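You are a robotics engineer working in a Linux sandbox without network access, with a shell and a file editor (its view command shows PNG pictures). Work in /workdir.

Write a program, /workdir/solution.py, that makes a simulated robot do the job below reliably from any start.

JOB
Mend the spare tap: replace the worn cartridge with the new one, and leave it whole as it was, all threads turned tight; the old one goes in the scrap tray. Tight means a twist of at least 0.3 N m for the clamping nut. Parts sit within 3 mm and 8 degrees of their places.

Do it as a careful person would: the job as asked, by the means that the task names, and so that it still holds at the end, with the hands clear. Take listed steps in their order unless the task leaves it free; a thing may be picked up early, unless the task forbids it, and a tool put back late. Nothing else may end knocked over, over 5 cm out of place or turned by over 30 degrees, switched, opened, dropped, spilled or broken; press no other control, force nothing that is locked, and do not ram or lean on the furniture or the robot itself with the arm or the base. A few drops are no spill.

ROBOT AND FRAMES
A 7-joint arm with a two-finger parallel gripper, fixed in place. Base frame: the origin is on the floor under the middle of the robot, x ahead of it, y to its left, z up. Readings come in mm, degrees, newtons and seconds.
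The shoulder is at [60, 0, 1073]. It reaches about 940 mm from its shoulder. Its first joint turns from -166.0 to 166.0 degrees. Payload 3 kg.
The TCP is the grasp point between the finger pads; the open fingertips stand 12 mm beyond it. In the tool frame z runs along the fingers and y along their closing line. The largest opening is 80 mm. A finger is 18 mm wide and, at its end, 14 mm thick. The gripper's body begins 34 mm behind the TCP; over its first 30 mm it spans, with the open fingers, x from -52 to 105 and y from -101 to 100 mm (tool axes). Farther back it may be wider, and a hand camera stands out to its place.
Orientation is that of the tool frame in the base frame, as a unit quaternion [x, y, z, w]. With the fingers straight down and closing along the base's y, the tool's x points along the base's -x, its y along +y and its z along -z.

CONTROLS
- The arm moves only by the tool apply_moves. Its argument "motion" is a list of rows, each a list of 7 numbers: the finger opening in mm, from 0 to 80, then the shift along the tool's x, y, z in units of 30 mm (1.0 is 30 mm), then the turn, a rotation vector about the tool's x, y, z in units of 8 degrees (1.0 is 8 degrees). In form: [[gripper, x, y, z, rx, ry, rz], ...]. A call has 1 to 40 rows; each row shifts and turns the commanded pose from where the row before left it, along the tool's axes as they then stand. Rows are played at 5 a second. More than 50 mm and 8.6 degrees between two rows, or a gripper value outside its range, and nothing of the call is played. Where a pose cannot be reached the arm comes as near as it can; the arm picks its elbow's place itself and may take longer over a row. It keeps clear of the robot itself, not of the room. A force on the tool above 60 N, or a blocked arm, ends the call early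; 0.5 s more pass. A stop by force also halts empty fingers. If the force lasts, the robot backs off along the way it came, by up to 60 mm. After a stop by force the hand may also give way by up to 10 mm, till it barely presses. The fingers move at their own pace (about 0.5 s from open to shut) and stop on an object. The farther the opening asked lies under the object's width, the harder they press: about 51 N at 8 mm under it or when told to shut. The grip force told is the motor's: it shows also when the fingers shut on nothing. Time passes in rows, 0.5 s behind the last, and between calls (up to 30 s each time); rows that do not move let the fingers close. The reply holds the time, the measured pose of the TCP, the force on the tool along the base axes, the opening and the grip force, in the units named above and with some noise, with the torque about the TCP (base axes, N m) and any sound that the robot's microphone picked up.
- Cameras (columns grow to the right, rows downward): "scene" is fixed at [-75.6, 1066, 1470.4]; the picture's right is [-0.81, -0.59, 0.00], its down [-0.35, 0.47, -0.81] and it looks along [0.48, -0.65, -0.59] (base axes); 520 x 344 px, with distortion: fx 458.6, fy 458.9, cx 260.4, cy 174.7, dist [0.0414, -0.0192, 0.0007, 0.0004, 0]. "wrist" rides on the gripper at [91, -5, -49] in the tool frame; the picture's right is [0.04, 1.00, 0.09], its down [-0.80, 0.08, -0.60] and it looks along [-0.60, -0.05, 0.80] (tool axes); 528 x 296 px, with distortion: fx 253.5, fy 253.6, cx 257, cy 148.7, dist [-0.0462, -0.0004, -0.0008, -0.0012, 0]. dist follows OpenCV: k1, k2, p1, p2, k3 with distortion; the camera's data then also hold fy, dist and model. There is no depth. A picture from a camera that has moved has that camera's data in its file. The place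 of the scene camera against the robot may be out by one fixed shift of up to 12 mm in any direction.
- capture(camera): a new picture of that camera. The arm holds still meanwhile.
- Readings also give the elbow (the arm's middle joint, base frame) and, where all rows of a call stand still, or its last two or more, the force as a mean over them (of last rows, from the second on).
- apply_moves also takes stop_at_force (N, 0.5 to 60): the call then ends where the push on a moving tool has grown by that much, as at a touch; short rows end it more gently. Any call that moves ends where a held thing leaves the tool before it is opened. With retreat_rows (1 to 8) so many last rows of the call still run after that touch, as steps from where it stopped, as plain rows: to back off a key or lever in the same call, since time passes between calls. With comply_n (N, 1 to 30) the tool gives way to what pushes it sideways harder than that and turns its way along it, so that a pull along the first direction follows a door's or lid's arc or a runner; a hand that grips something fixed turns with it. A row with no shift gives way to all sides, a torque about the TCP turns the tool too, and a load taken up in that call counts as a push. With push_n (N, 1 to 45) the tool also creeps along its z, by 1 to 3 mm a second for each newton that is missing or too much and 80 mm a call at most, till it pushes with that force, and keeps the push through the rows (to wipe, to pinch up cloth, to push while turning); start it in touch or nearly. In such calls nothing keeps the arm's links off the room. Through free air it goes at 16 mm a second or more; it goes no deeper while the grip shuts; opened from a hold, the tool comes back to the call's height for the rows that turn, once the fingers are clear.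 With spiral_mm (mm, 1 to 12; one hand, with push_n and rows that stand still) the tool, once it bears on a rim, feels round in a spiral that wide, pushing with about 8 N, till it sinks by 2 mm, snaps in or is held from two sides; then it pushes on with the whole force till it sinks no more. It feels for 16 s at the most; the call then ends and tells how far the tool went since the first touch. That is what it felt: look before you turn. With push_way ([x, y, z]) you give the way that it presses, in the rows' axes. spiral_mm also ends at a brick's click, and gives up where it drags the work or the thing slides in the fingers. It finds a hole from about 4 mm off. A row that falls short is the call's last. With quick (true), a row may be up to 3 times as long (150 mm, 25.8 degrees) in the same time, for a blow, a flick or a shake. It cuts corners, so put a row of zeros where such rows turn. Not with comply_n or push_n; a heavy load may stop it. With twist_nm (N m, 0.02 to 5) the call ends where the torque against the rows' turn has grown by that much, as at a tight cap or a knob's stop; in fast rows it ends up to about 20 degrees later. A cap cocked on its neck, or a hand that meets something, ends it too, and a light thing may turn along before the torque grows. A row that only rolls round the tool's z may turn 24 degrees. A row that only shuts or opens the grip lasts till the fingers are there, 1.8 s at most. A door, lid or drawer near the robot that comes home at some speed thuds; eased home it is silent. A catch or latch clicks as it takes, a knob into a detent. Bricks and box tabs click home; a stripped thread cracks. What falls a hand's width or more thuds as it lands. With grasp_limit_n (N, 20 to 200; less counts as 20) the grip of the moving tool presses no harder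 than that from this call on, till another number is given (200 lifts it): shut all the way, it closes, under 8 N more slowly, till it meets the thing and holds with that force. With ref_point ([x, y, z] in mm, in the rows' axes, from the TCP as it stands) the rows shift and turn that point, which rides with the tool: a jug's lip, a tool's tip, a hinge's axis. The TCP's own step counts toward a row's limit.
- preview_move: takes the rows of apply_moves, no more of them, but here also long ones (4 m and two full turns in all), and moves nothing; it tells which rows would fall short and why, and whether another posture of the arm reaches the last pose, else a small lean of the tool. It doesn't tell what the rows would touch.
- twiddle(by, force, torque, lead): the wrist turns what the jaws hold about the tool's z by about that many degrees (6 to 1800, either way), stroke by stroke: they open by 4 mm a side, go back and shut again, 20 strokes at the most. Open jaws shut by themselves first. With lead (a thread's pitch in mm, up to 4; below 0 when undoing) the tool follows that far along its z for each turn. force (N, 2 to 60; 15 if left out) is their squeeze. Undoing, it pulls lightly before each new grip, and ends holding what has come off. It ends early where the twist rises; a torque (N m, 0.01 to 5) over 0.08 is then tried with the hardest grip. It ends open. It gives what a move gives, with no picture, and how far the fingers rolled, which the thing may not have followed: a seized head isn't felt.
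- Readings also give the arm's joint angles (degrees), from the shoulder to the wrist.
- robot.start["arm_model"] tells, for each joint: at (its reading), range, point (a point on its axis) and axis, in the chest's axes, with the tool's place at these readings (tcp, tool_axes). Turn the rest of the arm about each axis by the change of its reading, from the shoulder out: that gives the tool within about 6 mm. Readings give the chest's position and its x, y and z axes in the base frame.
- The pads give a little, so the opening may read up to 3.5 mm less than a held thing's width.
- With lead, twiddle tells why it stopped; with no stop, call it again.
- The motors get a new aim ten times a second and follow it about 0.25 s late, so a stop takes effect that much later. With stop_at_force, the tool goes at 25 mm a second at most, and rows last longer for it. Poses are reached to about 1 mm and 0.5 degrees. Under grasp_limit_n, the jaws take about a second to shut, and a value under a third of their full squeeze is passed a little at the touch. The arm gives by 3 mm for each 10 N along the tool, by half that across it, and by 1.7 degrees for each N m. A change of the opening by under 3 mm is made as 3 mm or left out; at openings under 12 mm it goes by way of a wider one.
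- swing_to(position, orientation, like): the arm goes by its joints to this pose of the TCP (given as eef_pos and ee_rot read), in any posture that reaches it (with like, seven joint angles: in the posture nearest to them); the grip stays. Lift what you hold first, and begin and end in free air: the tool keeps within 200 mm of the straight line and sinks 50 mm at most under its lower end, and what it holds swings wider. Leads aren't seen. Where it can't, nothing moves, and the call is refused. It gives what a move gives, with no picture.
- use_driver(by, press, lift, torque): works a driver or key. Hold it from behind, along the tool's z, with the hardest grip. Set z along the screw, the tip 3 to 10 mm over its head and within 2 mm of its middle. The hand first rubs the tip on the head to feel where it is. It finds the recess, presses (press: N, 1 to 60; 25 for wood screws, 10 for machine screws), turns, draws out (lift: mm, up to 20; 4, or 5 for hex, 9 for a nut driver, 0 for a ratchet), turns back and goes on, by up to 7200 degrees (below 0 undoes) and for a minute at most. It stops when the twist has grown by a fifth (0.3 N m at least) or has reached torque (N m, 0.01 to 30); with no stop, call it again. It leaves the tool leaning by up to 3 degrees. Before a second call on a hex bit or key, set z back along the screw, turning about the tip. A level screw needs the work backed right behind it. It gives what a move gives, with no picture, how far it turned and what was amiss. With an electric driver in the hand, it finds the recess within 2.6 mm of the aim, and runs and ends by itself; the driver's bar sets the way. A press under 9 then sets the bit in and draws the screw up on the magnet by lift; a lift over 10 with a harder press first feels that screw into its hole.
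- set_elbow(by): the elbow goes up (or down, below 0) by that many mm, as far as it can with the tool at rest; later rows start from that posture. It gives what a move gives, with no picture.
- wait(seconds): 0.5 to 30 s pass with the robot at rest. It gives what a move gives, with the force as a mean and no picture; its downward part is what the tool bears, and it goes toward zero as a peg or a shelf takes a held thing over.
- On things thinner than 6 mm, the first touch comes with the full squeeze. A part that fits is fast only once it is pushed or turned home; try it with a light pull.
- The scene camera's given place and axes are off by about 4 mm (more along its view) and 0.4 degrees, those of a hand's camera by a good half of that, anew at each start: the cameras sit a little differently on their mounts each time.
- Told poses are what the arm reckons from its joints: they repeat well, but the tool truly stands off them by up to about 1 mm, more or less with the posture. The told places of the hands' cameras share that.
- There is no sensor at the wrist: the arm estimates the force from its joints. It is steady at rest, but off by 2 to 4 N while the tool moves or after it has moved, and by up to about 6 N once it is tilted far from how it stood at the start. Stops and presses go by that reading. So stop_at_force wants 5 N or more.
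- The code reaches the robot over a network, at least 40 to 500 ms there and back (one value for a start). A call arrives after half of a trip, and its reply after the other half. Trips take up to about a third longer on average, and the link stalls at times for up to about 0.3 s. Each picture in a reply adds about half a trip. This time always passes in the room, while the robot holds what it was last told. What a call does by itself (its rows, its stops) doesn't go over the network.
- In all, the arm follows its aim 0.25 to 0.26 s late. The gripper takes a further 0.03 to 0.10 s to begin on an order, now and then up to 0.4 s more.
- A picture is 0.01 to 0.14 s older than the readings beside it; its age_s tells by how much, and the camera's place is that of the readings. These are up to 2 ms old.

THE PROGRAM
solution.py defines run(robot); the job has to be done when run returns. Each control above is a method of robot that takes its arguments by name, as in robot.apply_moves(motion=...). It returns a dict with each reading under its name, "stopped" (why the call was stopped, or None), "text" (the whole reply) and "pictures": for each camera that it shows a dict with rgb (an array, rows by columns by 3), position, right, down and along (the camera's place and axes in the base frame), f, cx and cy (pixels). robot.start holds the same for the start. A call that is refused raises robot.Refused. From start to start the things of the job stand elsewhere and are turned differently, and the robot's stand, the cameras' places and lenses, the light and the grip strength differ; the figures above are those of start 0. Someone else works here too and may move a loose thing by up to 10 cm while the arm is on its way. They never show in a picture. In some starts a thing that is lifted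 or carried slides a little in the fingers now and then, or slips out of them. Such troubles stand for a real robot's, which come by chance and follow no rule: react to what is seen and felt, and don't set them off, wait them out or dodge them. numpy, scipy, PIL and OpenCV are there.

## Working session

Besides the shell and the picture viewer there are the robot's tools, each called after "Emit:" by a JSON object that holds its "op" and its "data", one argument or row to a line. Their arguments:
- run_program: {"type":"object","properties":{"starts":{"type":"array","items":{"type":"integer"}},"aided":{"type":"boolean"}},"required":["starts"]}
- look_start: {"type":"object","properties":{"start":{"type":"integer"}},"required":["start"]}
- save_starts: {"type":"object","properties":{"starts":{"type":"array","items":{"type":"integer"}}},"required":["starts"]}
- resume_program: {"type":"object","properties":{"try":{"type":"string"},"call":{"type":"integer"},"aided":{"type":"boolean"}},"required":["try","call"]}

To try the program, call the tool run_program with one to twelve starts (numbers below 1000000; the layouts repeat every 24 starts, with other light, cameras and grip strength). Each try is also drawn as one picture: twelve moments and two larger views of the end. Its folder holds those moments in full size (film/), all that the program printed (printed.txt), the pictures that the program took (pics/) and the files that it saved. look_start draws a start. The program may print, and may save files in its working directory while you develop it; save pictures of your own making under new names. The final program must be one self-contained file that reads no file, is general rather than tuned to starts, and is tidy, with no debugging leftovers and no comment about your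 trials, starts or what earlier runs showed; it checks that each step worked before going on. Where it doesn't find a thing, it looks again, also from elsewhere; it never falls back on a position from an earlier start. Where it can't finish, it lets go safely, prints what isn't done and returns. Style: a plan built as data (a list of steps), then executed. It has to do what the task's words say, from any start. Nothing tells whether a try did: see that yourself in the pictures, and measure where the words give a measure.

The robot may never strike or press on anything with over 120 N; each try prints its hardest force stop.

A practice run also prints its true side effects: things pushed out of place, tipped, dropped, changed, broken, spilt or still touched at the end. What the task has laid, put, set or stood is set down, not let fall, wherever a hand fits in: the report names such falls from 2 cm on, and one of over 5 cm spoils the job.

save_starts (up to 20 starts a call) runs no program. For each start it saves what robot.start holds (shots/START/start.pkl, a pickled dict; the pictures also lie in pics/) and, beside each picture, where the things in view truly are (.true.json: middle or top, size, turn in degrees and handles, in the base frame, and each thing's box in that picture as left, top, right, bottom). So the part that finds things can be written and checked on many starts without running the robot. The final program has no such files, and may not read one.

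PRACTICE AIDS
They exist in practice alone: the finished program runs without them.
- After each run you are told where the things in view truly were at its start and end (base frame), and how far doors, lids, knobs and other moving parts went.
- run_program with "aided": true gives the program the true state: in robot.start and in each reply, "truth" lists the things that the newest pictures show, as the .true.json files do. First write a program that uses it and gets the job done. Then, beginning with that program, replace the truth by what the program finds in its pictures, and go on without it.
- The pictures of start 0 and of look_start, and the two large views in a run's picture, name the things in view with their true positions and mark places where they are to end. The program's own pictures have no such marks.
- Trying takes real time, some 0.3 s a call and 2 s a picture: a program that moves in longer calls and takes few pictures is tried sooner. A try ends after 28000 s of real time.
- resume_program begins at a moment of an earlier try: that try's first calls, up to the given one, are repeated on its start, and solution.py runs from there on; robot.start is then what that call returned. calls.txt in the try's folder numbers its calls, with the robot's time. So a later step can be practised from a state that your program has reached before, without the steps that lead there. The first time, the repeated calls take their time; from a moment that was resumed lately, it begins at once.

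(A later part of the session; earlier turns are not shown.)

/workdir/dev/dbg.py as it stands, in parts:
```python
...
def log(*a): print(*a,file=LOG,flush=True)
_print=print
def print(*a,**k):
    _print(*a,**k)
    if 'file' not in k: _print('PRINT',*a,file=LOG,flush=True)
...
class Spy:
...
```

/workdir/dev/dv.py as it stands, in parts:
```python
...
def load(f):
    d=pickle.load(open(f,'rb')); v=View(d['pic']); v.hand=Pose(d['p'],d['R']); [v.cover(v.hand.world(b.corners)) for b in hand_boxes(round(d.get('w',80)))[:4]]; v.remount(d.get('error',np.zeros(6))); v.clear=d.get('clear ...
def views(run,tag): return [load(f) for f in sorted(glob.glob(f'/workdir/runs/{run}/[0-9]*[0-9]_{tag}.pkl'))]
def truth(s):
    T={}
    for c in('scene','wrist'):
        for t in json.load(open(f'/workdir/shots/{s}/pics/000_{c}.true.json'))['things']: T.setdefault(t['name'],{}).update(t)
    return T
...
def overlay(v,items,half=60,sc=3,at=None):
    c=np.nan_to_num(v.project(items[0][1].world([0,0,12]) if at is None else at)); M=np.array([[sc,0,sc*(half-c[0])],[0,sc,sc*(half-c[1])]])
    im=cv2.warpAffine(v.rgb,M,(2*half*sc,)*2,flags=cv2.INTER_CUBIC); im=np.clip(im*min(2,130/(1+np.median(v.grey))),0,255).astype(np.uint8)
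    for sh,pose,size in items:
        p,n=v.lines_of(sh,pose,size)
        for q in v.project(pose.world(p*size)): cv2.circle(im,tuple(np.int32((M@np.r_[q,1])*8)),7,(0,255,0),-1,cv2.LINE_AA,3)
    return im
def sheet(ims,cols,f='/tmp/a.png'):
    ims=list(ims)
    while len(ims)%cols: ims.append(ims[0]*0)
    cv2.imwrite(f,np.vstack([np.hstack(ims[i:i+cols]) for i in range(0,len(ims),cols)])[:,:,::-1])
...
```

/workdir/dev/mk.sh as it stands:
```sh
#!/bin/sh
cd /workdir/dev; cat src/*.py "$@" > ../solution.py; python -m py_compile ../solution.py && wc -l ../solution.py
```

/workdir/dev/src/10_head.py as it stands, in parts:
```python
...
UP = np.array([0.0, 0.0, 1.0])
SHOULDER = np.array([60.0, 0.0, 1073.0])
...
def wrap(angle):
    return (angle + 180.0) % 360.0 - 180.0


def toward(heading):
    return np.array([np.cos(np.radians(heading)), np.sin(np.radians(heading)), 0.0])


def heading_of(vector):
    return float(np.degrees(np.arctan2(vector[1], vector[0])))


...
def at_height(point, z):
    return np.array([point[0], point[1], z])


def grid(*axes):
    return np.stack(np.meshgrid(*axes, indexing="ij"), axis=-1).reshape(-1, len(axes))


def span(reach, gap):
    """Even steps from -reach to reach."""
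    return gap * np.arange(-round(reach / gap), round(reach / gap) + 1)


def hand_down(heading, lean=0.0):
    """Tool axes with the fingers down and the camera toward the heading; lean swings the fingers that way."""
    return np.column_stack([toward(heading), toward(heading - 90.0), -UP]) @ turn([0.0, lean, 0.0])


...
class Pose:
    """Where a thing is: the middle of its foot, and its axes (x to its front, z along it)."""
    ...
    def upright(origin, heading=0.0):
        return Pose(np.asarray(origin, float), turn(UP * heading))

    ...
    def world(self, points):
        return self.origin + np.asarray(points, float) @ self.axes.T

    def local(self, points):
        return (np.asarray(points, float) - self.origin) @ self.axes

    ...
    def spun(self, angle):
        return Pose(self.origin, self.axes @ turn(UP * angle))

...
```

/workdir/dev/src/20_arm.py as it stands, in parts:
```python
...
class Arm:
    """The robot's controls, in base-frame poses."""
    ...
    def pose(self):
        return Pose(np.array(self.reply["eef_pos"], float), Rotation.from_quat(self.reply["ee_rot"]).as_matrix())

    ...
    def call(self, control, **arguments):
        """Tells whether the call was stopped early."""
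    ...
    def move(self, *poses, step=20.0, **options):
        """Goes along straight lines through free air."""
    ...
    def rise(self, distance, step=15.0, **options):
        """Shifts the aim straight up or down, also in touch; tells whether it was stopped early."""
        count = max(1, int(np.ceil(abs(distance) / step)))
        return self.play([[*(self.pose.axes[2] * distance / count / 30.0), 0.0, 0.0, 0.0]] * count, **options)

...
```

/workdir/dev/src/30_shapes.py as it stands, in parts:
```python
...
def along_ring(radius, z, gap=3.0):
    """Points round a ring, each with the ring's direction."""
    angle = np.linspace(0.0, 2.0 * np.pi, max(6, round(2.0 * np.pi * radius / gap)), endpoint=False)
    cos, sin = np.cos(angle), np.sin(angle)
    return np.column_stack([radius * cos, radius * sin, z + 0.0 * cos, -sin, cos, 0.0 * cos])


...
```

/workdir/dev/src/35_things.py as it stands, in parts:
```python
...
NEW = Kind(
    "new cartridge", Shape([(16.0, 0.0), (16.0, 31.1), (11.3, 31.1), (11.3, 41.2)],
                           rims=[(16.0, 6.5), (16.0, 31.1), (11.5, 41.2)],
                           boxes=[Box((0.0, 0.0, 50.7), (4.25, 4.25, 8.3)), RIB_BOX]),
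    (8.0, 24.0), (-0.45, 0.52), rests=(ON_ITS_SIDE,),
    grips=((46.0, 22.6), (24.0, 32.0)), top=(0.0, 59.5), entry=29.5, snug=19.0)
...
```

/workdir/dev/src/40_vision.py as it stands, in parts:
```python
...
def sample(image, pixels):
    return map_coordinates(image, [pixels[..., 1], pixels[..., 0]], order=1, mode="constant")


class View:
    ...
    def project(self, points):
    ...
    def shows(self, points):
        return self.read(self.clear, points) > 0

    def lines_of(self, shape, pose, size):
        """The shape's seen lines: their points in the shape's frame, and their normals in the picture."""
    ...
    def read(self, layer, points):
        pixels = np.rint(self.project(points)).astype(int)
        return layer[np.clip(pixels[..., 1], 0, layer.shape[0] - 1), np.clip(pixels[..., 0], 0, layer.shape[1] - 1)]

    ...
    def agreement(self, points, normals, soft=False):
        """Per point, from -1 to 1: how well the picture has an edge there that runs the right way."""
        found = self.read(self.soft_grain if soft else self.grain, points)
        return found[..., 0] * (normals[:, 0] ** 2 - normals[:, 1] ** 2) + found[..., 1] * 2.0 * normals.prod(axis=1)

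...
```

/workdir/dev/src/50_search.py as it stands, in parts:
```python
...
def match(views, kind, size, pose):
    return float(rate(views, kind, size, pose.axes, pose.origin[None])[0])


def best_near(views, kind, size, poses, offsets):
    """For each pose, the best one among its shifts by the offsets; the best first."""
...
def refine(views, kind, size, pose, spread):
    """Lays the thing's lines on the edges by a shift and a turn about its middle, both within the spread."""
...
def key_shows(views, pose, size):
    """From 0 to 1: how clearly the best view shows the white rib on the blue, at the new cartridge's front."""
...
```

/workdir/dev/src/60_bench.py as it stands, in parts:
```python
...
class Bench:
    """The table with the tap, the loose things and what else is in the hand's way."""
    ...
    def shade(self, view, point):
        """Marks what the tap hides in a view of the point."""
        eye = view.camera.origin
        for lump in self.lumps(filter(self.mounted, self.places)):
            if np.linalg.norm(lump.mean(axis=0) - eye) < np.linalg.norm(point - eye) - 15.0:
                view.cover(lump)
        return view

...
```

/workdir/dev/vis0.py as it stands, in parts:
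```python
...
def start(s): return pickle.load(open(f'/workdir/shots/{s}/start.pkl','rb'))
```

```bash
cd /workdir/runs; echo S6; awk '/STEP 6/,0' 021_start6/log.txt | cut -c1-210 | sed -n 1,42p; echo S11; grep -m8 "recognise new" 021_start11/log.txt | cut -c1-150;  awk '/STEP 6/,0' 021_start11/log.txt | cut -c1-150 | grep -v '^    #' | head -12
```

```text
S6
==== STEP 6 press the new cartridge in call 170
> offer_up new cartridge
> locate new cartridge
    #171 moti=11 t354 [415.5, 403.2, 884.5] h47 q93 l0.3 F [1, -1, 0] Tz -0.15 w 80.1 0
    #173 moti=14 t357 [404.4, 399.2, 885.5] h-41 q10 l0.2 F [1, 0, 0] Tz -0.12 w 80.1 0
    #175 moti=14 t361 [401.3, 411.4, 885.3] h230 q-80 l0.3 F [2, -2, 1] Tz -0.07 w 80.1 0
    #177 moti=14 t365 [412.0, 413.9, 886.0] h143 q-164 l0.6 F [1, -2, 0] Tz -0.16 w 80.1 0
< recognise new cartridge (0.61, [407.9 406.7 736.4] h-38.8 t0)  cpu2
< locate   TRUE-est [ 0.2 -0.1 -1.1] yaw 2.8 tilt 0 key 0.17 cpu3
> take_somehow new cartridge
> take new cartridge G([407.9 406.7 783.3] h-158.8 t175 f201 room 15)
    #179 moti=11 t375 [402.1, 406.5, 846.4] h201 q-119 l5.6 F [2, 0, 1] Tz 0.07 w 39.0 0
> still_there new cartridge
< still_there  True  cpu0
    #181 moti=13 stop=12.0 t379 [408.3, 406.6, 783.6] h201 q-124 l4.8 F [1, -1, 1] Tz 0.05 w 39.0 0
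    #182 moti=3 t380 [408.1, 406.7, 783.4] h201 q-123 l4.8 F [1, 0, 1] Tz 0.01 w 22.1 66
    #183 moti=6 t382 [403.0, 404.7, 847.8] h201 q-121 l4.9 F [2, 0, 0] Tz -0.25 w 22.1 66
< take  True  cpu0
< take_somehow  True  cpu5
> set_down [333.1 624.4 736.2] -5.00
    #184 moti=15 t384 [382.0, 475.2, 873.5] h196 q-132 l4.9 F [0, 0, 1] Tz -0.08 w 22.1 66 out of reach, approached as far as the arm can: row 6 (row 6: joint 1 at its end (1 is at the shoulder); short
PRINT press the new cartridge in: the arm did not get where it was sent (it fell short)
> recover
    #185 moti=3 t385 [382.1, 475.0, 873.5] h196 q-132 l5.0 F [1, 0, 1] Tz -0.07 w 22.1 66
    #186 moti=5 t386 [381.3, 474.4, 913.8] h196 q-131 l4.9 F [0, 0, 0] Tz -0.22 w 22.1 66
> offer_up new cartridge
> set_down [333.1 624.4 736.2] -5.00
    #187 moti=12 t388 [381.2, 476.7, 913.2] h196 q-131 l5.0 F [0, -1, 0] Tz -0.02 w 22.1 66 out of reach, approached as far as the arm can: row 2 (row 2: joint 1 at its end (1 is at the shoulder); short
PRINT press the new cartridge in: the arm did not get where it was sent (it fell short)
> recover
    #188 moti=3 t389 [381.1, 476.7, 913.2] h196 q-131 l5.0 F [0, -1, 0] Tz -0.02 w 22.1 67
    #189 moti=5 t390 [381.3, 476.2, 953.9] h196 q-130 l4.9 F [1, 0, 0] Tz -0.17 w 22.1 66
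> offer_up new cartridge
> set_down [333.1 624.4 736.2] -5.00
    #190 moti=14 t392 [379.2, 480.4, 953.3] h196 q-129 l4.9 F [0, 0, -1] Tz 0.05 w 22.1 66 out of reach, approached as far as the arm can: row 2 (row 2: joint 1 at its end (1 is at the shoulder); short
PRINT press the new cartridge in: the arm did not get where it was sent (it fell short)
> recover
    #191 moti=3 t393 [379.2, 480.5, 953.2] h195 q-129 l4.9 F [0, 0, 0] Tz 0.05 w 22.1 66
    #192 moti=5 t394 [379.3, 480.7, 993.8] h195 q-128 l4.9 F [1, -1, 0] Tz -0.07 w 22.1 66
> offer_up new cartridge
> set_down [333.1 624.4 736.2] -5.00
    #193 moti=16 t395 [377.7, 487.2, 994.0] h195 q-125 l4.9 F [1, -1, 0] Tz 0.02 w 22.1 66 out of reach, approached as far as the arm can: row 2 (row 2: joint 1 at its end (1 is at the shoulder); short
S11
< recognise new cartridge (0.35, [ 660.2 -117.1  738.3] h-172.9 t0)  cpu4
< recognise new cartridge (0.35, [ 660.2 -117.1  738. ] h-172.9 t0)  cpu3
< recognise new cartridge (0.32, [ 659.3 -117.6  737.9] h-166.0 t0)  cpu2
< recognise new cartridge (0.34, [ 660.3 -116.9  738.1] h-173.6 t0)  cpu3
< recognise new cartridge (0.35, [ 659.  -117.8  737.8] h-43.1 t0)  cpu2
< recognise new cartridge (0.34, [ 660.4 -116.7  738. ] h-165.7 t0)  cpu3
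< recognise new cartridge (0.35, [ 659.1 -117.7  737.7] h-44.5 t0)  cpu2
< recognise new cartridge (0.34, [ 658.8 -117.9  737.8] h-47.8 t0)  cpu2
==== STEP 6 press the new cartridge in call 160
> offer_up new cartridge
> locate new cartridge
< recognise new cartridge (0.32, [ 659.3 -117.6  737.9] h-166.0 t0)  cpu2
PRINT looking for the new cartridge
> look_round 0.00
< look_round    cpu0
< recognise new cartridge (0.34, [ 660.3 -116.9  738.1] h-173.6 t0)  cpu3
< recognise new cartridge (0.35, [ 659.  -117.8  737.8] h-43.1 t0)  cpu2
PRINT looking for the new cartridge
> look_round 35.00
< look_round    cpu0
```

```bash
cd /workdir/runs; awk '/STEP 5/,0' 021_start17/log.txt | cut -c1-170 | sed -n 12,48p;  awk '/STEP 5/,0' 021_start17/log.txt | cut -c1-130 | sed -n '49,$p' | grep -E "PRINT|locate w|< locate|HELD|> take |< in_tray|< set_d"
```

```text
> feel worn cartridge
    #118 moti=14 t268 [551.1, 274.0, 935.5] h171 q-44 l0.5 F [0, -1, 2] Tz 0.19 w 0.0 36
    #119 moti=26 stop=7.0 t274 [550.7, 274.2, 894.7] h171 q-43 l0.5 F [0, 0, 4] Tz 0.21 w 0.0 37 stopped in row 23: force
    #120 moti=2 t275 [549.9, 274.3, 924.3] h171 q-44 l0.4 F [0, 0, 1] Tz 0.16 w 0.0 36
< feel  0.02  cpu0
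> grip_mounted worn cartridge 0.00
    #121 moti=3 t276 [551.3, 274.5, 914.3] h171 q-44 l0.4 F [0, 1, 2] Tz 0.13 w 38.9 0
    #122 moti=10 stop=12.0 t279 [549.8, 274.0, 869.0] h171 q-42 l0.3 F [2, 0, 3] Tz 0.11 w 38.9 0
    #123 moti=3 t281 [549.7, 274.2, 869.1] h171 q-42 l0.3 F [2, 0, 3] Tz 0.09 w 22.4 47
< grip_mounted  [-0.  -0.3 -0. ]  cpu0
    #124 moti=1 t282 [549.7, 274.2, 869.1] h171 q-42 l0.3 F [3, 0, -5] Tz 0.1 w 22.4 47
    #125 moti=1 t283 [549.7, 274.2, 869.1] h171 q-42 l0.3 F [5, 0, -16] Tz 0.11 w 22.4 46
    #126 moti=1 t284 [549.7, 274.2, 869.1] h171 q-42 l0.5 F [2, 0, -25] Tz 0.08 w 22.4 47
    #127 moti=1 t285 [551.5, 274.4, 891.0] h171 q-43 l0.1 F [-4, -4, 0] Tz 0.03 w 22.4 47
    #128 moti=3 t286 [551.9, 274.7, 899.2] h171 q-43 l0.2 F [0, 0, 0] Tz 0.08 w 22.4 46
    #129 moti=3 t288 [549.5, 274.2, 907.3] h171 q-44 l0.5 F [0, 0, 2] Tz 0.11 w 22.4 47
PRINT put the worn cartridge in the scrap tray: the arm did not get where it was sent (it fell short)
> recover
    #130 moti=3 t289 [549.3, 273.7, 908.1] h171 q-44 l0.6 F [2, 0, 1] Tz 0.03 w 22.4 47
  proud 39.0
    #131 moti=5 t291 [549.6, 273.8, 948.4] h171 q-45 l0.6 F [1, 0, 0] Tz 0.02 w 22.4 47
> in_tray worn cartridge
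> locate scrap tray
    #132 moti=15 t295 [383.7, 196.0, 878.4] h141 q-62 l9.8 F [1, 1, 2] Tz 0.13 w 22.4 47
  HELD worn cartridge TRUE-est [ 3.5 -3.3  0. ] yaw 0.3 tilt 14
    #134 moti=12 t298 [390.3, 205.3, 880.2] h213 q-2 l9.9 F [2, 1, 0] Tz -0.03 w 22.4 47
  HELD worn cartridge TRUE-est [ 3.5  2.2 -0.8] yaw -0.4 tilt 14
    #136 moti=15 t302 [401.6, 180.3, 913.5] h-58 q81 l0.1 F [0, 0, 1] Tz 0.12 w 22.4 47
  HELD worn cartridge TRUE-est [ 0.3 -0.4 -0.6] yaw 0.3 tilt 4
    #138 moti=15 t307 [389.0, 215.4, 880.0] h30 q146 l0.2 F [1, -1, 2] Tz 0.11 w 22.4 47
  HELD worn cartridge TRUE-est [ 0.1 -0.3 -0.7] yaw 0.3 tilt 4
< recognise scrap tray (0.71, [380.1 204.9 739.8] h-109.2 t0)  cpu0
< locate   TRUE-est [-0.1  0.1  0.7] yaw 0.2 tilt 0 cpu1
< in_tray  False  cpu1
> set_down [380.1 204.9 739.8] 0.00
< set_down  False  cpu0
> set_down [430.9  59.9 740.3] 0.00
< set_down  False  cpu0
< set_down  False  cpu0
  HELD worn cartridge TRUE-est [ 0.2 -0.4 -0.3] yaw -0.0 tilt 4
< set_down  True  cpu0
< locate   TRUE-est [-0.1 -0.1  1. ] yaw 0.3 tilt 0 cpu1
< in_tray  False  cpu1
> locate worn cartridge
< locate   TRUE-est [ 0.6 -0.1 -0.3] yaw -96.3 tilt 0 cpu2
> take worn cartridge G([443.3  42.1 787.6] h135.3 t175 f135 room 30)
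< locate   TRUE-est [-0.1  0.3  1. ] yaw 0.3 tilt 0 cpu1
< in_tray  False  cpu1
> locate worn cartridge
PRINT looking for the worn cartridge
< locate   TRUE-est [-0.2 -0.1 -0.5] yaw -1.5 tilt 0 cpu46
> take worn cartridge G([512.1  78.1 787.9] h0.5 t180 f0 room 22)
< set_down  False  cpu0
< set_down  False  cpu0
< set_down  False  cpu0
< set_down  False  cpu0
< set_down  False  cpu0
< set_down  False  cpu0
< set_down  False  cpu0
  HELD worn cartridge TRUE-est [-0.2 -0.3 -1.2] yaw -4.9 tilt 1
< set_down  True  cpu0
< locate   TRUE-est [-0.4  0.5  0.9] yaw -89.0 tilt 0 cpu1
< in_tray  False  cpu1
> locate worn cartridge
< locate   TRUE-est [ 0.8 -0.3 -0.6] yaw 91.8 tilt 0 cpu2
> take worn cartridge G([402.1 459.  787.9] h-80.8 t180 f-81 room 30)
< set_down  False  cpu0
< set_down  False  cpu0
< set_down  False  cpu0
< set_down  False  cpu0
< set_down  False  cpu0
< set_down  False  cpu0
< set_down  False  cpu0
PRINT put the worn cartridge in the scrap tray: it slipped out of the fingers
< locate   TRUE-est [-0.2  0.3  1.1] yaw -89.8 tilt 0 cpu1
< in_tray  False  cpu1
> locate worn cartridge
< locate   TRUE-est [ 0.4 -0.3 -0.5] yaw -0.2 tilt 0 cpu2
> take worn cartridge G([388.7 448.7 787.8] h33.2 t180 f33 room 28)
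< set_down  False  cpu0
< set_down  False  cpu0
< set_down  False  cpu0
< set_down  False  cpu0
< set_down  False  cpu0
< set_down  False  cpu0
< set_down  False  cpu0
  HELD worn cartridge TRUE-est [ 0.3  0.5 -0.6] yaw -0.2 tilt 1
< set_down  True  cpu0
< locate   TRUE-est [-0.2  0.3  1.2] yaw -179.7 tilt 0 cpu1
< in_tray  False  cpu1
> locate worn cartridge
< locate   TRUE-est [-0.1  0.  -0.5] yaw -1.3 tilt 0 cpu2
> take worn cartridge G([403.2 460.4 787.9] h34.3 t180 f34 room 30)
< set_down  False  cpu0
< set_down  False  cpu0
< set_down  False  cpu0
< set_down  False  cpu0
< set_down  False  cpu0
< set_down  False  cpu0
< set_down  False  cpu0
  HELD worn cartridge TRUE-est [-0.2  0.3 -0.6] yaw -1.3 tilt 1
< set_down  True  cpu0
< locate   TRUE-est [-0.2  0.1  1. ] yaw -179.7 tilt 0 cpu1
< in_tray  False  cpu1
> locate worn cartridge
< locate   TRUE-est [ 0.  -0.1 -0.5] yaw -1.1 tilt 0 cpu2
> take worn cartridge G([403.  459.5 787.9] h34.1 t180 f34 room 30)
< set_down  False  cpu0
< set_down  False  cpu0
< set_down  False  cpu0
< set_down  False  cpu0
< set_down  False  cpu0
< set_down  False  cpu0
< set_down  False  cpu0
  HELD worn cartridge TRUE-est [ 0.1 -0.4 -0.6] yaw -0.5 tilt 0
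< set_down  True  cpu0
< locate   TRUE-est [-0.1  0.1  1. ] yaw -179.8 tilt 0 cpu1
< in_tray  False  cpu1
> locate worn cartridge
< locate   TRUE-est [ 0.6 -0.  -0.5] yaw -0.7 tilt 0 cpu2
> take worn cartridge G([402.5 459.4 787.9] h33.7 t180 f34 room 30)
< set_down  False  cpu0
< set_down  False  cpu0
< set_down  False  cpu0
< set_down  False  cpu0
< set_down  False  cpu0
< set_down  False  cpu0
< set_down  False  cpu0
  HELD worn cartridge TRUE-est [ 0.6 -0.4 -0.3] yaw -0.6 tilt 1
< set_down  True  cpu0
PRINT put the worn cartridge in the scrap tray: the worn cartridge is not in the tray
< locate   TRUE-est [-0.3 -0.   1. ] yaw -179.7 tilt 0 cpu1
< in_tray  False  cpu1
> locate worn cartridge
< locate   TRUE-est [-0.1 -0.5 -0.6] yaw 0.1 tilt 0 cpu2
> take worn cartridge G([403.2 459.9 787.9] h32.9 t180 f33 room 30)
< set_down  False  cpu0
< set_down  False  cpu0
< set_down  False  cpu0
< set_down  False  cpu0
< set_down  False  cpu0
< set_down  False  cpu0
< set_down  False  cpu0
  HELD worn cartridge TRUE-est [ 0.4  0.4 -0.6] yaw -0.4 tilt 0
< set_down  True  cpu0
< locate   TRUE-est [-0.3  0.2  1.1] yaw 90.3 tilt 0 cpu1
< in_tray  False  cpu1
> locate worn cartridge
< locate   TRUE-est [ 0.7  0.2 -0.6] yaw 0.0 tilt 0 cpu2
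> take worn cartridge G([403.4 459.2 787.9] h33.0 t180 f33 room 30)
< set_down  False  cpu0
< set_down  False  cpu0
< set_down  False  cpu0
< set_down  False  cpu0
< set_down  False  cpu0
< set_down  False  cpu0
< set_down  False  cpu0
  HELD worn cartridge TRUE-est [ 0.2 -0.2 -0.6] yaw 0.5 tilt 0
< set_down  True  cpu0
< locate   TRUE-est [-0.3  0.   1. ] yaw 90.3 tilt 0 cpu1
< in_tray  False  cpu1
> locate worn cartridge
< locate   TRUE-est [ 0.4 -0.3 -0.6] yaw -0.4 tilt 0 cpu2
> take worn cartridge G([403.7 459.7 787.9] h33.4 t180 f33 room 30)
< set_down  False  cpu0
< set_down  False  cpu0
< set_down  False  cpu0
< set_down  False  cpu0
< set_down  False  cpu0
< set_down  False  cpu0
< set_down  False  cpu0
  HELD worn cartridge TRUE-est [ -1.   -0.3 -23.2] yaw -0.3 tilt 1
  HELD worn cartridge TRUE-est [  2.4  -0.2 -23.5] yaw 0.8 tilt 15
PRINT put the worn cartridge in the scrap tray: it slipped out of the fingers
PRINT not done: put the worn cartridge in the scrap tray; press the new cartridge in; screw the nut tight; press the dome on; pres
```

```bash
cd /workdir/runs; tail -42 021_start17/log.txt | cut -c1-190 | grep -v set_down; grep -m1 "joint 1 at its" 021_start6/printed.txt; grep -n "^18[34]" 021_start6/calls.txt | cut -c1-300; cd ../dev; cat > k.py <<'E'
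from dv import *
ims=[]
for r,i in (('021_start6',-4),('021_start11',8)):
    V=views(r,'locate')[i:][:4]; size=V[0].d['tap'][2]
    t=next(v.truth['new cartridge'] for v in V if 'new cartridge' in v.truth); print(t,size,V[0].d['tap'])
    p=Pose.upright(at_height(np.array(t['centre'])-1.1*toward(t['yaw']-90),V[0].d['tap'][0][2]),t['yaw']-90)
    ims+=[overlay(v,[(NEW.shape,p,size)][:0],half=45,sc=3,at=p.world([0,0,25])) for v in V]
    print([(round(heading_of(p.local(v.camera.origin))),round(match([v],NEW,size,p),2),np.median(v.read(v.tint,p.world(along_ring(8,24)[:,:3])),axis=0)) for v in V])
sheet(ims,4)
E
python k.py
```

```text
> take worn cartridge G([403.7 459.7 787.9] h33.4 t180 f33 room 30)
    #419 moti=6 t982 [403.0, 459.4, 852.0] h33 q132 l0.1 F [0, 0, 3] Tz 0.19 w 39.2 0
> still_there worn cartridge
< still_there  True  cpu0
    #421 moti=13 stop=12.0 t986 [403.9, 459.8, 788.5] h33 q137 l0.1 F [1, 0, 2] Tz 0.03 w 39.2 0
    #422 moti=3 t987 [403.8, 459.7, 788.6] h33 q137 l0.1 F [1, 0, 2] Tz 0.03 w 22.4 47
    #423 moti=6 t989 [403.7, 460.1, 852.8] h33 q133 l0.3 F [0, 0, 0] Tz -0.02 w 7.8 47
< take  True  cpu0
< take_somehow  True  cpu5
    #424 moti=4 t991 [403.1, 458.7, 878.6] h33 q131 l0.2 F [2, 1, 0] Tz -0.09 w 7.8 47
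> looks_bare [402.5 459.1 740.3]
  HELD worn cartridge TRUE-est [ -1.   -0.3 -23.2] yaw -0.3 tilt 1
< looks_bare  False  cpu0
> look_round
    #426 moti=39 t1000 [388.9, 89.3, 1030.6] h171 q-81 l15.1 F [3, 1, 0] Tz 0.07 w 7.8 47
  HELD worn cartridge TRUE-est [  2.4  -0.2 -23.5] yaw 0.8 tilt 15
    #428 moti=16 t1002 [396.1, 217.3, 1030.8] h178 q-84 l14.9 F [2, 0, 2] Tz 0.14 w 0.0 35 heard: thud stopped in row 8: the held thing left the tool
PRINT put the worn cartridge in the scrap tray: it slipped out of the fingers
==== STEP 50 get the hand free call 428
    #429 moti=3 t1004 [396.4, 217.0, 1030.8] h178 q-84 l14.9 F [1, 0, 2] Tz 0.18 w 0.0 34
    #430 moti=3 t1005 [396.4, 217.0, 1030.8] h178 q-84 l14.9 F [1, 0, 2] Tz 0.19 w 15.9 0
    #431 moti=6 t1007 [412.3, 216.8, 1093.9] h178 q-84 l14.9 F [1, 1, 1] Tz 0.12 w 15.9 0
==== STEP 50 set down what is held call 431
==== STEP 10 take the hand away call 431
    #432 moti=13 t1011 [551.2, 274.5, 1029.4] h171 q-79 l0.2 F [1, 0, 3] Tz 0.17 w 15.9 0
PRINT not done: put the worn cartridge in the scrap tray; press the new cartridge in; screw the nut tight; press the dome on; press the handle on; take the hand away
CPU 140.3087204
183:183 381.8 s apply_moves
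184:184 383.7 s apply_moves
{'name': 'new cartridge', 'centre': [409.0, 406.0, 766.0], 'size': [34.0, 36.0, 61.0], 'yaw': 54.0, 'tilt': 0, 'foot_top_z': [735.0, 796.0]} 1.0194333750394493 (array([490.75, 446.55, 736.2 ]), 179.3307460990124, np.float64(1.0194333750394493))
[(79, 0.58, array([-0.6 ,  0.59], dtype=float32)), (-9, 0.57, array([-0.21,  0.39], dtype=float32)), (-97, 0.59, array([-0.54,  0.55], dtype=float32)), (176, 0.7, array([-0.61,  0.6 ], dtype=float32))]
{'name': 'new cartridge', 'centre': [658.0, -118.0, 769.0], 'size': [33.0, 35.0, 59.0], 'yaw': -79.0, 'tilt': 10, 'foot_top_z': [736.0, 802.0]} 0.9846611095959122 (array([734.12, -47.08, 737.8 ]), 135.39734112219486, np.float64(0.9846611095959122))
[(161, 0.31, array([-0.23,  0.45], dtype=float32)), (74, 0.26, array([-0.27,  0.5 ], dtype=float32)), (-15, 0.35, array([-0.39,  0.58], dtype=float32)), (-102, 0.41, array([-0.42,  0.59], dtype=float32))]
```

View /tmp/a.png

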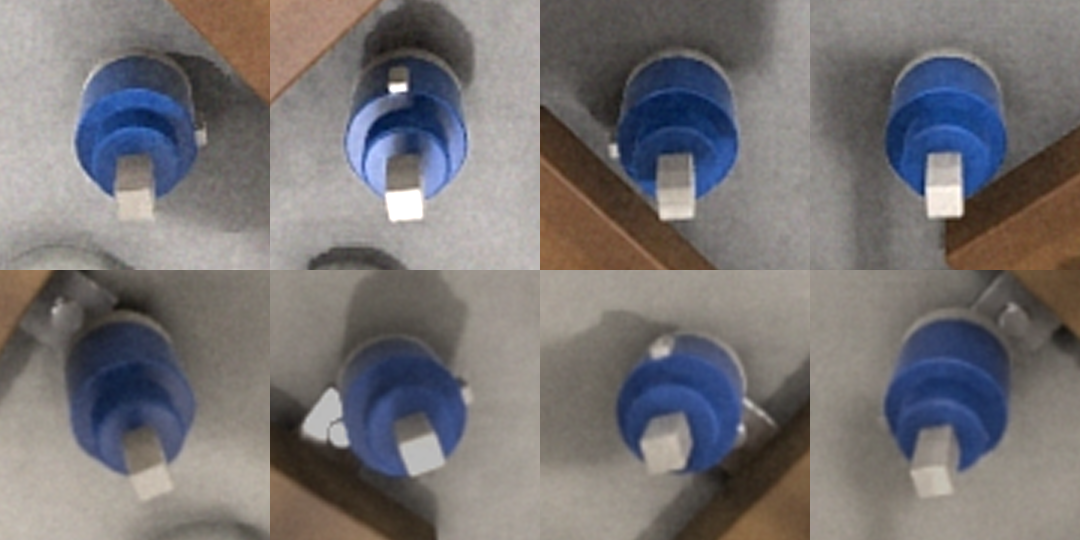

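```bash
cd /workdir/runs; for s in 6 4; do echo S$s; grep -B4 -A0 "PRINT.*slip" 021_start$s/log.txt | cut -c1-150;  grep -A30 "PRINT.*slip" 021_start$s/log.txt | grep -E "^<|PRINT" | head -4| cut -c1-150; done; echo S1; grep -B8 "PRINT.*slid off" 021_start1/log.txt | cut -c1-120; grep -B8 "PRINT.*not go on" 021_start1/log.txt | cut -c1-190; awk '/STEP 9/,0' 021_start1/log.txt | cut -c1-140 | grep -E "^<|PRINT|stopped|proud" | grep -v still_there; echo; awk '/> nip_up/,/< nip_up/' 021_start[134]/log.txt | grep -oE "Tz [-0-9.]+|nip_up.*" | tr '\n' ' ' | sed 's/Tz //g'; grep -h "key" 021_start[134]/log.txt
```

```text
S6
> looks_bare [361.5 489.1 736.2]
  HELD handle TRUE-est [-0.1 -0.1 -1.3] yaw 0.5 tilt 0
< looks_bare  True  cpu0
    #33 moti=5 t89 [361.7, 488.7, 781.9] h254 q-40 l0.2 F [1, -1, 1] Tz 0.07 w 0.0 48 stopped in row 5: the held thing left the tool
PRINT pull the handle off and put it aside: it slipped out of the fingers
PRINT pull the handle off and put it aside: it slipped out of the fingers
< recognise handle (0.52, [359.9 480.8 736.3] h78.8 t0)  cpu4
< locate   TRUE-est [-0.3  0.4 -0.8] yaw -0.8 tilt 0 cpu4
< grip_mounted  [-0.3  0.   0. ]  cpu0
S4
> looks_bare [386.6 596.7 735. ]
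  HELD dome TRUE-est [ 1.5 -1.3 -0.4] yaw -0.1 tilt 0
< looks_bare  True  cpu0
    #62 moti=5 t144 [386.9, 597.2, 771.9] h148 q-142 l0.3 F [1, -1, 0] Tz 0.17 w 37.4 0 stopped in row 5: the held thing left the tool
PRINT pull the dome off and put it aside: it slipped out of the fingers
PRINT pull the dome off and put it aside: it slipped out of the fingers
< recognise dome (0.64, [382.5 596.9 734.8] h148.3 t0)  cpu1
< locate   TRUE-est [ 0.5 -0.9  0.2] yaw -7.3 tilt 0 cpu1
< feel  0.01  cpu0
S1
    #146 moti=1 t346 [433.2, 631.1, 862.8] h193 q-96 l0.4 F [0, -2, -9] Tz 0.15 w 21.8 53
    #147 moti=1 t347 [434.8, 628.7, 871.7] h192 q-96 l0.6 F [-2, 2, -3] Tz 0.01 w 10.8 0
    #148 moti=1 t348 [434.0, 631.4, 872.7] h192 q-96 l0.8 F [3, -2, -4] Tz -0.06 w 7.9 53
    #149 moti=1 t349 [433.9, 631.3, 872.9] h193 q-95 l0.5 F [4, -2, -10] Tz -0.07 w 7.9 53
    #150 moti=1 t350 [433.4, 630.6, 874.9] h193 q-96 l0.5 F [6, -1, -11] Tz -0.06 w 7.9 53
    #151 moti=1 t351 [433.5, 630.8, 878.3] h193 q-95 l0.3 F [3, -1, -11] Tz -0.12 w 7.9 53
    #152 moti=3 t352 [433.6, 630.8, 878.3] h193 q-95 l0.2 F [-1, -2, -3] Tz -0.15 w 7.9 53
    #153 moti=5 t354 [433.5, 631.1, 906.5] h193 q-95 l0.6 F [0, 0, -1] Tz 0.02 w 7.9 53
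PRINT put the worn cartridge in the scrap tray: the fingers slid off the worn cartridge
    #248 moti=15 t547 [433.9, 630.8, 912.7] h153 q-133 l0.3 F [0, 0, 1] Tz 0.03 w 43.4 51
    #249 moti=4 stop=12.0 t549 [433.1, 630.9, 892.3] h152 q-134 l0.3 F [-1, 0, 2] Tz 0.04 w 43.4 51
    #250 moti=25 stop=7.0 t554 [432.8, 630.5, 856.6] h152 q-134 l0.2 F [-1, 0, 0] Tz 0.08 w 43.4 52 stopped in row 19: force
  proud 7.2
    #251 moti=2 push=10.0 spir=3.0 t562 [432.8, 630.5, 856.5] h153 q-134 l0.2 F [-1, 0, 7] Tz 0.08 w 43.4 52 the tool went since the first touch: [0.0, 0.0, -0.1] stopped in row 2: it sank a
    #252 moti=6 push=2.0 t564 [432.8, 630.5, 856.5] h152 q-134 l0.2 F [-1, -2, 2] Tz 0.06 w 43.4 52
  proud 7.1
    #253 moti=10 t567 [433.0, 630.4, 902.7] h153 q-133 l0.2 F [-1, 0, -3] Tz -0.12 w 43.4 52
PRINT screw the nut tight: the nut does not go on
< recognise handle (0.62, [290.4 670.2 733.5] h131.9 t0)  cpu4
< locate   TRUE-est [-0.9  0.6 -0.4] yaw 0.1 tilt 0 cpu4
    #381 moti=6 t873 [290.9, 669.8, 814.6] h162 q-137 l0.4 F [-1, -1, 1] Tz -0.15 w 0.0 37 stopped in row 6: the held thing left the tool
PRINT press the handle on: it slipped out of the fingers
< recognise handle (0.63, [283.6 662.3 733.6] h110.8 t0)  cpu4
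< locate   TRUE-est [ 0.   0.9 -0.5] yaw 0.2 tilt 0 cpu4
< take  True  cpu0
    #407 moti=14 stop=7.0 t930 [433.7, 631.6, 882.3] h243 q-49 l0.3 F [-1, 1, 0] Tz 0.0 w 42.8 53 stopped in row 7: force
  proud 9.2
  proud 9.2
    #417 moti=19 stop=7.0 t948 [433.5, 631.2, 896.1] h193 q-95 l0.3 F [1, 0, 0] Tz 0.05 w 0.0 41 stopped in row 17: force
< feel  0.10  cpu0
PRINT the tap is mended

nip_up -0.03 -0.04 -0.03 -0.03 0.79 0.82 0.77 0.01 nip_up  0.80  cpu0 nip_up -0.04 -0.06 -0.01 0.11 0.57 0.3 0.31 0.6 0.68 -0.04 nip_up  0.61  cpu0 nip_up 0.08 0.09 0.08 0.09 -0.28 0.58 0.75 0.69 0.0 0.79 0.06 nip_up  0.61  cpu0 < locate   TRUE-est [-0.  -0.5 -0.4] yaw 0.3 tilt 0 key 0.96 cpu2
< locate   TRUE-est [-0.  -0.3 -1. ] yaw -0.7 tilt 0 key 0.27 cpu2
< locate   TRUE-est [ 0.5  0.3 -1.2] yaw 1.5 tilt 0 key 0.44 cpu2
< locate   TRUE-est [-0.5 -0.  -0. ] yaw 3.6 tilt 0 key 0.87 cpu2
```

```bash
cd /workdir/dev; cat > x1.py <<'E'
def run(robot):
    arm=Arm(Spy(robot)); arm.opening=0
    def P(t): _print(t,arm.reply['eef_pos'],np.round(arm.reply['joint angles']).astype(int).tolist(),arm.reply['elbow'],'t',arm.reply['clock'])
    _print(np.round(robot.start['arm_model']['range']).tolist()); P('start')
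    arm.rise(150); P('up')
    arm.call('set_elbow',by=200); P('elbow'); _print(arm.reply['text'][-150:])
    q=np.array(arm.reply['joint angles']); like=[heading_of(arm.pose.origin-SHOULDER),0,0,q[3],0,q[5],q[6]]
    arm.call('swing_to',position=arm.reply['eef_pos'],orientation=arm.reply['ee_rot'],like=[float(x) for x in like]); P('swing'); _print(arm.reply['text'][-150:])
    for p,h in (((333,624,960),200),((330,300,900),100),((490,446,960),300),((300,400,850),200),((333,624,860),140),((366,239,960),200),((490,446,960),200)):
        arm.move(Pose(np.array(p,float),hand_down(h))) if p[2]>900 else arm.move(Pose(at_height(p,960),hand_down(h)),Pose(np.array(p,float)+UP*60,hand_down(h))); P('m')
E
./mk.sh dbg.py x1.py
```

```text
1426 ../solution.py
```

Emit:
{"op": "resume_program", "data": {
  "try": "021_start6",
  "call": 183,
  "aided": true
}}

```text
start 6: the program ran to its end; ended at 418 s after 10 calls; force stops 0; side effects: tp new is still touched; picture: runs/022_start6/film.png
truly, at the start (base frame, mm): new cartridge middle [409.0, 406.0, 766.0], turned 54.0 degrees; dome cover middle [490.0, 446.0, 846.0], turned -90.0 degrees; mixer handle middle [455.0, 447.0, 880.0], turned -90.0 degrees; scrap tray top [366.0, 239.0, 739.0], turned -18.0 degrees; scrap tray middle [366.0, 239.0, 746.0], turned -18.0 degrees
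truly, at the end (base frame, mm): new cartridge middle [490.0, 444.0, 928.0], turned 53.0 degrees; clamping nut middle [423.0, 623.0, 742.0], turned -167.0 degrees; dome cover middle [330.0, 369.0, 748.0], turned -46.0 degrees; mixer handle middle [367.0, 516.0, 754.0], turned 168.0 degrees; worn cartridge middle [364.0, 237.0, 770.0], turned -90.0 degrees; scrap tray top [366.0, 239.0, 739.0], turned -18.0 degrees; spare tap leaflet middle [730.0, 404.0, 868.0], turned -92.0 degrees; scrap tray middle [366.0, 239.0, 746.0], turned -18.0 degrees; dish soap bar middle [573.0, 155.0, 747.0], turned -58.0 degrees
truly, parts that move: green mailer left inner wall turns from 90 (shut) to 0 (open) degrees: 0 at the start, 0 to 0 on the way, 0 at the end; green mailer left wall top turns from 90 (shut) to 0 (open) degrees: 0 at the start, 0 to 0 on the way, 0 at the end; green mailer left back ear turns from 90 (shut) to 0 (open) degrees: 0 at the start, 0 to 0 on the way, 0 at the end; green mailer left outer wall turns from 90 (shut) to 0 (open) degrees: 0 at the start, 0 to 0 on the way, 0 at the end; green mailer left lid wing turns from 90 (shut) to 0 (open) degrees: 0 at the start, 0 to 0 on the way, 0 at the end; green mailer left front ear turns from 90 (shut) to 0 (open) degrees: -0 at the start, -0 to -0 on the way, -0 at the end; green mailer back wall turns from 90 (shut) to 0 (open) degrees: -0 at the start, -0 to -0 on the way, -0 at the end; green mailer lid turns from 90 (shut) to 0 (open) degrees: -0 at the start, -0 to -0 on the way, -0 at the end
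[[-164.0, 164.0], [-99.0, 99.0], [-164.0, 164.0], [6.0, 174.0], [-164.0, 164.0], [-33.0, 179.0], [-209.0, 119.0]]
start [403.1, 404.8, 847.7] [157, -56, -106, 128, -75, 57, 76] [343.9, -33.8, 1231.1] t 381.8
up [403.1, 404.7, 997.8] [146, -50, -85, 126, -59, 69, 68] [303.8, -66.1, 1279.0] t 384.3
elbow [403.3, 404.4, 997.5] [143, -9, -92, 131, -16, 46, 40] [151.1, 34.9, 1385.0] t 386.1
 of reach, approached as far as the arm can: row 1
chest position: [-0.1, 0.1, 1072.9]
chest axes: [[1.0, 0.0, 0.0], [0.0, 1.0, 0.0], [0.0, 0.0, 1.0]]
swing [403.4, 404.9, 997.8] [92, 0, -42, 131, -3, 44, 31] [112.9, 66.0, 1389.1] t 389.7
0.9, -3.0, 44.4, 31.2]
elbow: [112.9, 66.0, 1389.1]
chest position: [0.0, 0.0, 1072.9]
chest axes: [[1.0, 0.0, 0.0], [0.0, 1.0, 0.0], [0.0, 0.0, 1.0]]
m [333.5, 623.9, 959.5] [90, 33, -29, 93, 18, 59, 36] [99.0, 232.0, 1300.1] t 392.6
m [329.7, 299.9, 959.8] [18, -17, 31, 153, 13, 43, 118] [23.0, 33.0, 1395.9] t 397.1
m [490.7, 445.2, 960.8] [16, 22, 32, 110, -15, 52, -64] [223.1, 93.0, 1340.2] t 403.2
m [299.8, 399.3, 910.5] [25, 2, 33, 144, -1, 35, 39] [112.9, 75.1, 1386.0] t 407.2
m [333.9, 623.4, 920.3] [48, 34, 22, 95, -15, 53, 115] [199.8, 198.8, 1291.0] t 410.6
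m [362.7, 238.9, 960.8] [24, -19, 15, 156, 7, 42, 14] [27.1, 9.1, 1398.1] t 415.1
m [490.0, 445.4, 958.6] [28, 20, 20, 110, -8, 52, 32] [209.0, 110.1, 1341.9] t 418.3
```

```bash
cd /workdir/runs; grep -m2 "< fit_board" 021_start1/log.txt; awk '/STEP 9/,0' 021_start1/log.txt | tail -37 | cut -c1-130 | head -29; cd ../dev; cat > k.py <<'E'
from dv import *
for r in ('021_start1','021_start3','021_start4'):
  last=None
  for f in sorted(glob.glob(f'../runs/{r}/*.pkl')):
    t=pickle.load(open(f,'rb'))['truth'].get('new cartridge')
    if t and (t['centre'],t['yaw'])!=last: last=(t['centre'],t['yaw']); print(f[8:],last,t['tilt'])
E
python k.py; grep -A3 -h "< take  True" ../runs/02[1]*/log.txt >/dev/null; for r in 018_start2 018_start5 018_start10 021_start1 021_start3 021_start4; do awk '/> offer_up/{n=$3;f=1} /  proud/&&f{printf "%s %s; ",n,$2;f=0}' ../runs/$r/log.txt; echo; done
```

```text
< fit_board  None [433.  630.4 734.2] h-167.4 t0 TRUE-est [-0.  -0.4 -0.8] yaw 0.4 tilt 0 size 1.008 cam [-1.3  1.  -4.6 -0.1  0.3 -0.1] cpu0
< fit_board  None [433.  630.5 733.6] h-167.3 t0 TRUE-est [-0.  -0.5 -0.3] yaw 0.3 tilt 0 size 1.009 cam [-1.7  0.8 -4.3 -0.1  0.3 -0.1] cpu0
    #400 moti=1 t922 [433.3, 630.1, 892.3] h243 q-48 l0.1 F [-1, -1, -1] Tz 0.02 w 42.8 53
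    #401 moti=1 t923 [433.9, 630.8, 893.1] h243 q-48 l0.6 F [-1, -1, -2] Tz 0.01 w 42.8 53
    #402 moti=1 t924 [434.0, 630.9, 892.9] h243 q-48 l0.2 F [0, -1, -2] Tz 0.03 w 42.8 53
    #403 moti=1 t925 [432.9, 631.5, 892.6] h243 q-48 l0.2 F [0, -1, -2] Tz 0.05 w 42.8 52
    #404 moti=1 t926 [433.2, 630.3, 892.3] h243 q-48 l0.6 F [0, -2, -2] Tz 0.06 w 42.8 52
    #405 moti=1 t927 [433.2, 631.2, 893.4] h243 q-49 l0.1 F [-1, -2, 0] Tz -0.02 w 42.8 53
    #406 moti=1 t928 [433.4, 631.0, 893.0] h243 q-49 l0.1 F [-1, -2, 0] Tz -0.03 w 42.8 53
    #407 moti=14 stop=7.0 t930 [433.7, 631.6, 882.3] h243 q-49 l0.3 F [-1, 1, 0] Tz 0.0 w 42.8 53 stopped in row 7: force
  proud 9.2
  proud 9.2
    #408 moti=1 t931 [433.6, 631.7, 881.7] h243 q-49 l0.1 F [0, 2, 1] Tz -0.03 w 42.8 53
    #409 moti=1 t932 [433.6, 631.5, 876.3] h243 q-49 l0.1 F [-2, 2, -1] Tz -0.01 w 42.8 52
    #410 moti=1 t933 [434.0, 631.5, 873.9] h243 q-49 l0.1 F [-1, -1, 3] Tz -0.02 w 42.8 53
    #411 moti=1 t934 [433.9, 631.5, 873.8] h243 q-49 l0.3 F [0, -1, 8] Tz 0.0 w 42.8 53
    #412 moti=1 t935 [433.9, 631.7, 873.7] h243 q-49 l0.3 F [-1, -3, 14] Tz -0.01 w 42.8 53
    #413 moti=3 t937 [433.8, 631.5, 874.0] h243 q-49 l0.3 F [0, 0, 0] Tz -0.01 w 42.8 53
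    #414 moti=3 t938 [433.6, 631.6, 874.8] h243 q-49 l0.3 F [0, -1, 1] Tz 0.0 w 58.8 0
    #415 moti=6 t941 [434.1, 631.1, 939.9] h243 q-48 l0.3 F [-2, 0, 0] Tz -0.1 w 58.8 0
> feel handle 46.00
    #416 moti=9 t944 [433.5, 630.9, 921.7] h193 q-95 l0.3 F [0, -1, -1] Tz -0.03 w 0.0 40
    #417 moti=19 stop=7.0 t948 [433.5, 631.2, 896.1] h193 q-95 l0.3 F [1, 0, 0] Tz 0.05 w 0.0 41 stopped in row 17: force
    #418 moti=1 t949 [433.4, 631.2, 895.9] h193 q-95 l0.3 F [1, 0, 6] Tz 0.03 w 0.0 41
    #419 moti=1 t950 [433.6, 631.4, 895.9] h193 q-95 l0.3 F [-1, -4, 11] Tz 0.03 w 0.0 40
    #420 moti=1 t951 [433.6, 631.4, 895.8] h193 q-95 l0.5 F [-1, -4, 16] Tz 0.04 w 0.0 41
    #421 moti=1 t952 [433.4, 630.9, 895.0] h193 q-95 l0.3 F [-1, -4, 20] Tz 0.06 w 0.0 41 heard: snap
    #422 moti=1 t953 [433.3, 630.9, 895.0] h193 q-95 l0.4 F [-2, -4, 24] Tz 0.08 w 0.0 41
    #423 moti=1 t954 [433.4, 631.0, 895.0] h193 q-95 l0.3 F [-2, -5, 31] Tz 0.12 w 0.0 40
    #424 moti=1 t955 [433.4, 630.9, 895.0] h193 q-95 l0.4 F [-3, -5, 35] Tz 0.08 w 0.0 41
    #425 moti=1 t956 [433.3, 630.9, 895.0] h193 q-95 l0.4 F [-2, -6, 41] Tz 0.12 w 0.0 41
021_start1/003_look_round.pkl ([277.0, 573.0, 763.0], -103.0) 0
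021_start1/236_locate.pkl ([432.0, 630.0, 843.0], -78.0) 0
021_start3/003_look_round.pkl ([116.0, 499.0, 770.0], 103.0) 0
021_start3/177_looks_bare.pkl ([-7.0, 737.0, 860.0], 103.0) 0
021_start3/183_locate.pkl ([-9.0, 739.0, 770.0], 103.0) 0
021_start3/221_locate.pkl ([215.0, 666.0, 850.0], -59.0) 0
021_start4/003_look_round.pkl ([339.0, 416.0, 764.0], -33.0) 0
021_start4/209_locate.pkl ([498.0, 493.0, 843.0], -88.0) 0
new 14.9; nut 4.4; dome 0.9; handle 0.7; 
new 27.3; nut 5.9; dome 17.0; handle 1.5; 
new -0.3; nut 5.6; dome 1.0; handle 1.3; 
new 14.9; nut 7.2; nut 6.2; dome 2.1; handle 9.2; 
new 11.1; nut 6.2; dome 1.5; handle 1.2; 
new 14.6; nut 6.0; dome 1.0; handle 1.3; 
```

```bash
cd /workdir/dev; cat >> dv.py <<'E'
def new_sets(first='018',name='new cartridge'):
    import os
    for r in sorted(os.listdir('../runs')):
        if r<first: continue
        V=views(r,'locate'); n=3 if r<'021' else 4
        for i in range(0,len(V)-n+1,n):
            W=V[i:i+n]; t=next((v.truth[name] for v in W if name in v.truth),None)
            if not t: continue
            size=W[0].d['tap'][2]; p=Pose.upright(at_height(np.array(t['centre'])-1.1*toward(t['yaw']-90),W[0].d['tap'][0][2]),t['yaw']-90)
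            if max(np.linalg.norm(v.project(p.world([0,0,24]))-[257,118]) for v in W)>30: continue
            b=Bench(Pose.upright(*W[0].d['tap'][:2]),size); b.places={}
            yield r,i,[b.shade(v,p.origin+UP*24) for v in W],p,size,t,b
E
cat > k.py <<'E'
from dv import *
def rib(W,p,size):
    s=[]
    for v in W:
        pts,n=v.lines_of(NEW.shape,p,size); k=pts[:,0]>16.1
        s+=list(v.agreement(p.world(pts[k]*size),n[k]))
    return sum(s)/(len(s)+5)
def bright(W,p,size):
    s=[]
    for v in W:
        top=np.array([[17.3,0,26.0]])
        P=np.array([p.spun(a).world(top*size)[0] for a in (0,-17,17)])
        if v.shows(P).all() and abs(heading_of(p.local(v.camera.origin)))<115:
            r=np.log(sample(cv2.GaussianBlur(v.rgb[...,0],(0,0),.8),v.project(P))+15); s.append(r[0]-r[1:].max())
    return sum(s)
seen=set()
for r,i,W,p,size,t,b in new_sets():
    if (r,tuple(t['centre'])) in seen: continue
    seen.add((r,tuple(t['centre'])))
    poses=[p.spun(a+3) for a in np.arange(0,90,7.5)]
    q=best_near(W,NEW,size,poses,grid(span(5,2.5),span(5,2.5),[0.0]))[0]
    q=refine(W,NEW,size,q,[3,3,.3,.01,.01,5]); m0=match(W,NEW,size,q)
    q2=refine(W,NEW,size,refine(W,NEW,size,q,[3,3,2,8,8,5]),[3,3,2,8,8,5]); m1=match(W,NEW,size,q2)
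    if m1>m0+.06: q=q2
    q=refine(W,NEW,size,max((q.spun(a) for a in range(0,90,2)),key=lambda x:match(W,NEW,size,x)),[1,1,.3,.01,.01,5])
    e=wrap(q.heading-p.heading); q=q.spun(-90*round(e/90))
    Q=[q.spun(a) for a in (0,90,180,270)]
    print(r,i,'m %.2f tilted %.2f t%.1f yaw err %.1f'%(m0,m1,q2.tilt,wrap(q.heading-p.heading)),np.array([rib(W,x,size) for x in Q]),np.array([bright(W,x,size) for x in Q]),np.array([key_shows(W,x,size) for x in Q]))
E
python k.py
```

```text
018_start10 3 m 0.61 tilted 0.61 t0.1 yaw err 0.8 [0.13 0.29 0.08 0.25] [ 0.38 -0.15 -0.07 -0.29] [0. 0. 0. 0.]
018_start10 6 m 0.65 tilted 0.64 t0.2 yaw err -3.7 [0.39 0.03 0.28 0.37] [ 1.01 -0.11 -0.4  -0.35] [0.21 0.   0.   0.  ]
018_start2 3 m 0.61 tilted 0.61 t0.1 yaw err 1.0 [ 0.27  0.41  0.22 -0.  ] [ 0.55 -0.53 -0.25 -0.11] [0.39 0.   0.   0.  ]
018_start5 3 m 0.68 tilted 0.68 t0.3 yaw err 1.9 [ 0.17 -0.    0.21  0.3 ] [ 0.58 -0.33 -0.11 -0.3 ] [0.62 0.   0.   0.  ]
018_start5 6 m 0.67 tilted 0.67 t0.1 yaw err 0.4 [0.37 0.17 0.27 0.37] [ 1.07 -0.29 -0.44 -0.44] [0.97 0.   0.   0.  ]
021_start1 12 m 0.67 tilted 0.66 t0.2 yaw err -0.4 [0.44 0.3  0.26 0.29] [ 1.02 -0.1  -0.24 -0.04] [0.96 0.   0.   0.  ]
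021_start11 8 m 0.36 tilted 0.57 t10.6 yaw err -0.4 [ 0.37 -0.    0.15  0.18] [ 0.67 -0.08 -0.11 -0.12] [0.42 0.   0.   0.  ]
021_start3 8 m 0.60 tilted 0.61 t0.2 yaw err 0.5 [0.31 0.19 0.18 0.15] [ 1.03 -0.31 -0.11 -0.2 ] [0.27 0.   0.   0.  ]
021_start3 12 m 0.62 tilted 0.62 t0.4 yaw err -2.6 [0.32 0.2  0.15 0.22] [ 1.18 -0.15 -0.12 -0.08] [0.43 0.   0.   0.  ]
021_start4 12 m 0.66 tilted 0.66 t0.2 yaw err -7.4 [0.26 0.2  0.24 0.16] [ 0.97 -0.13 -0.08 -0.18] [0.8 0.  0.  0. ]
021_start6 12 m 0.60 tilted 0.60 t0.2 yaw err -3.9 [0.28 0.21 0.23 0.21] [ 0.65 -0.45 -0.23  0.04] [0.21 0.   0.   0.  ]
```

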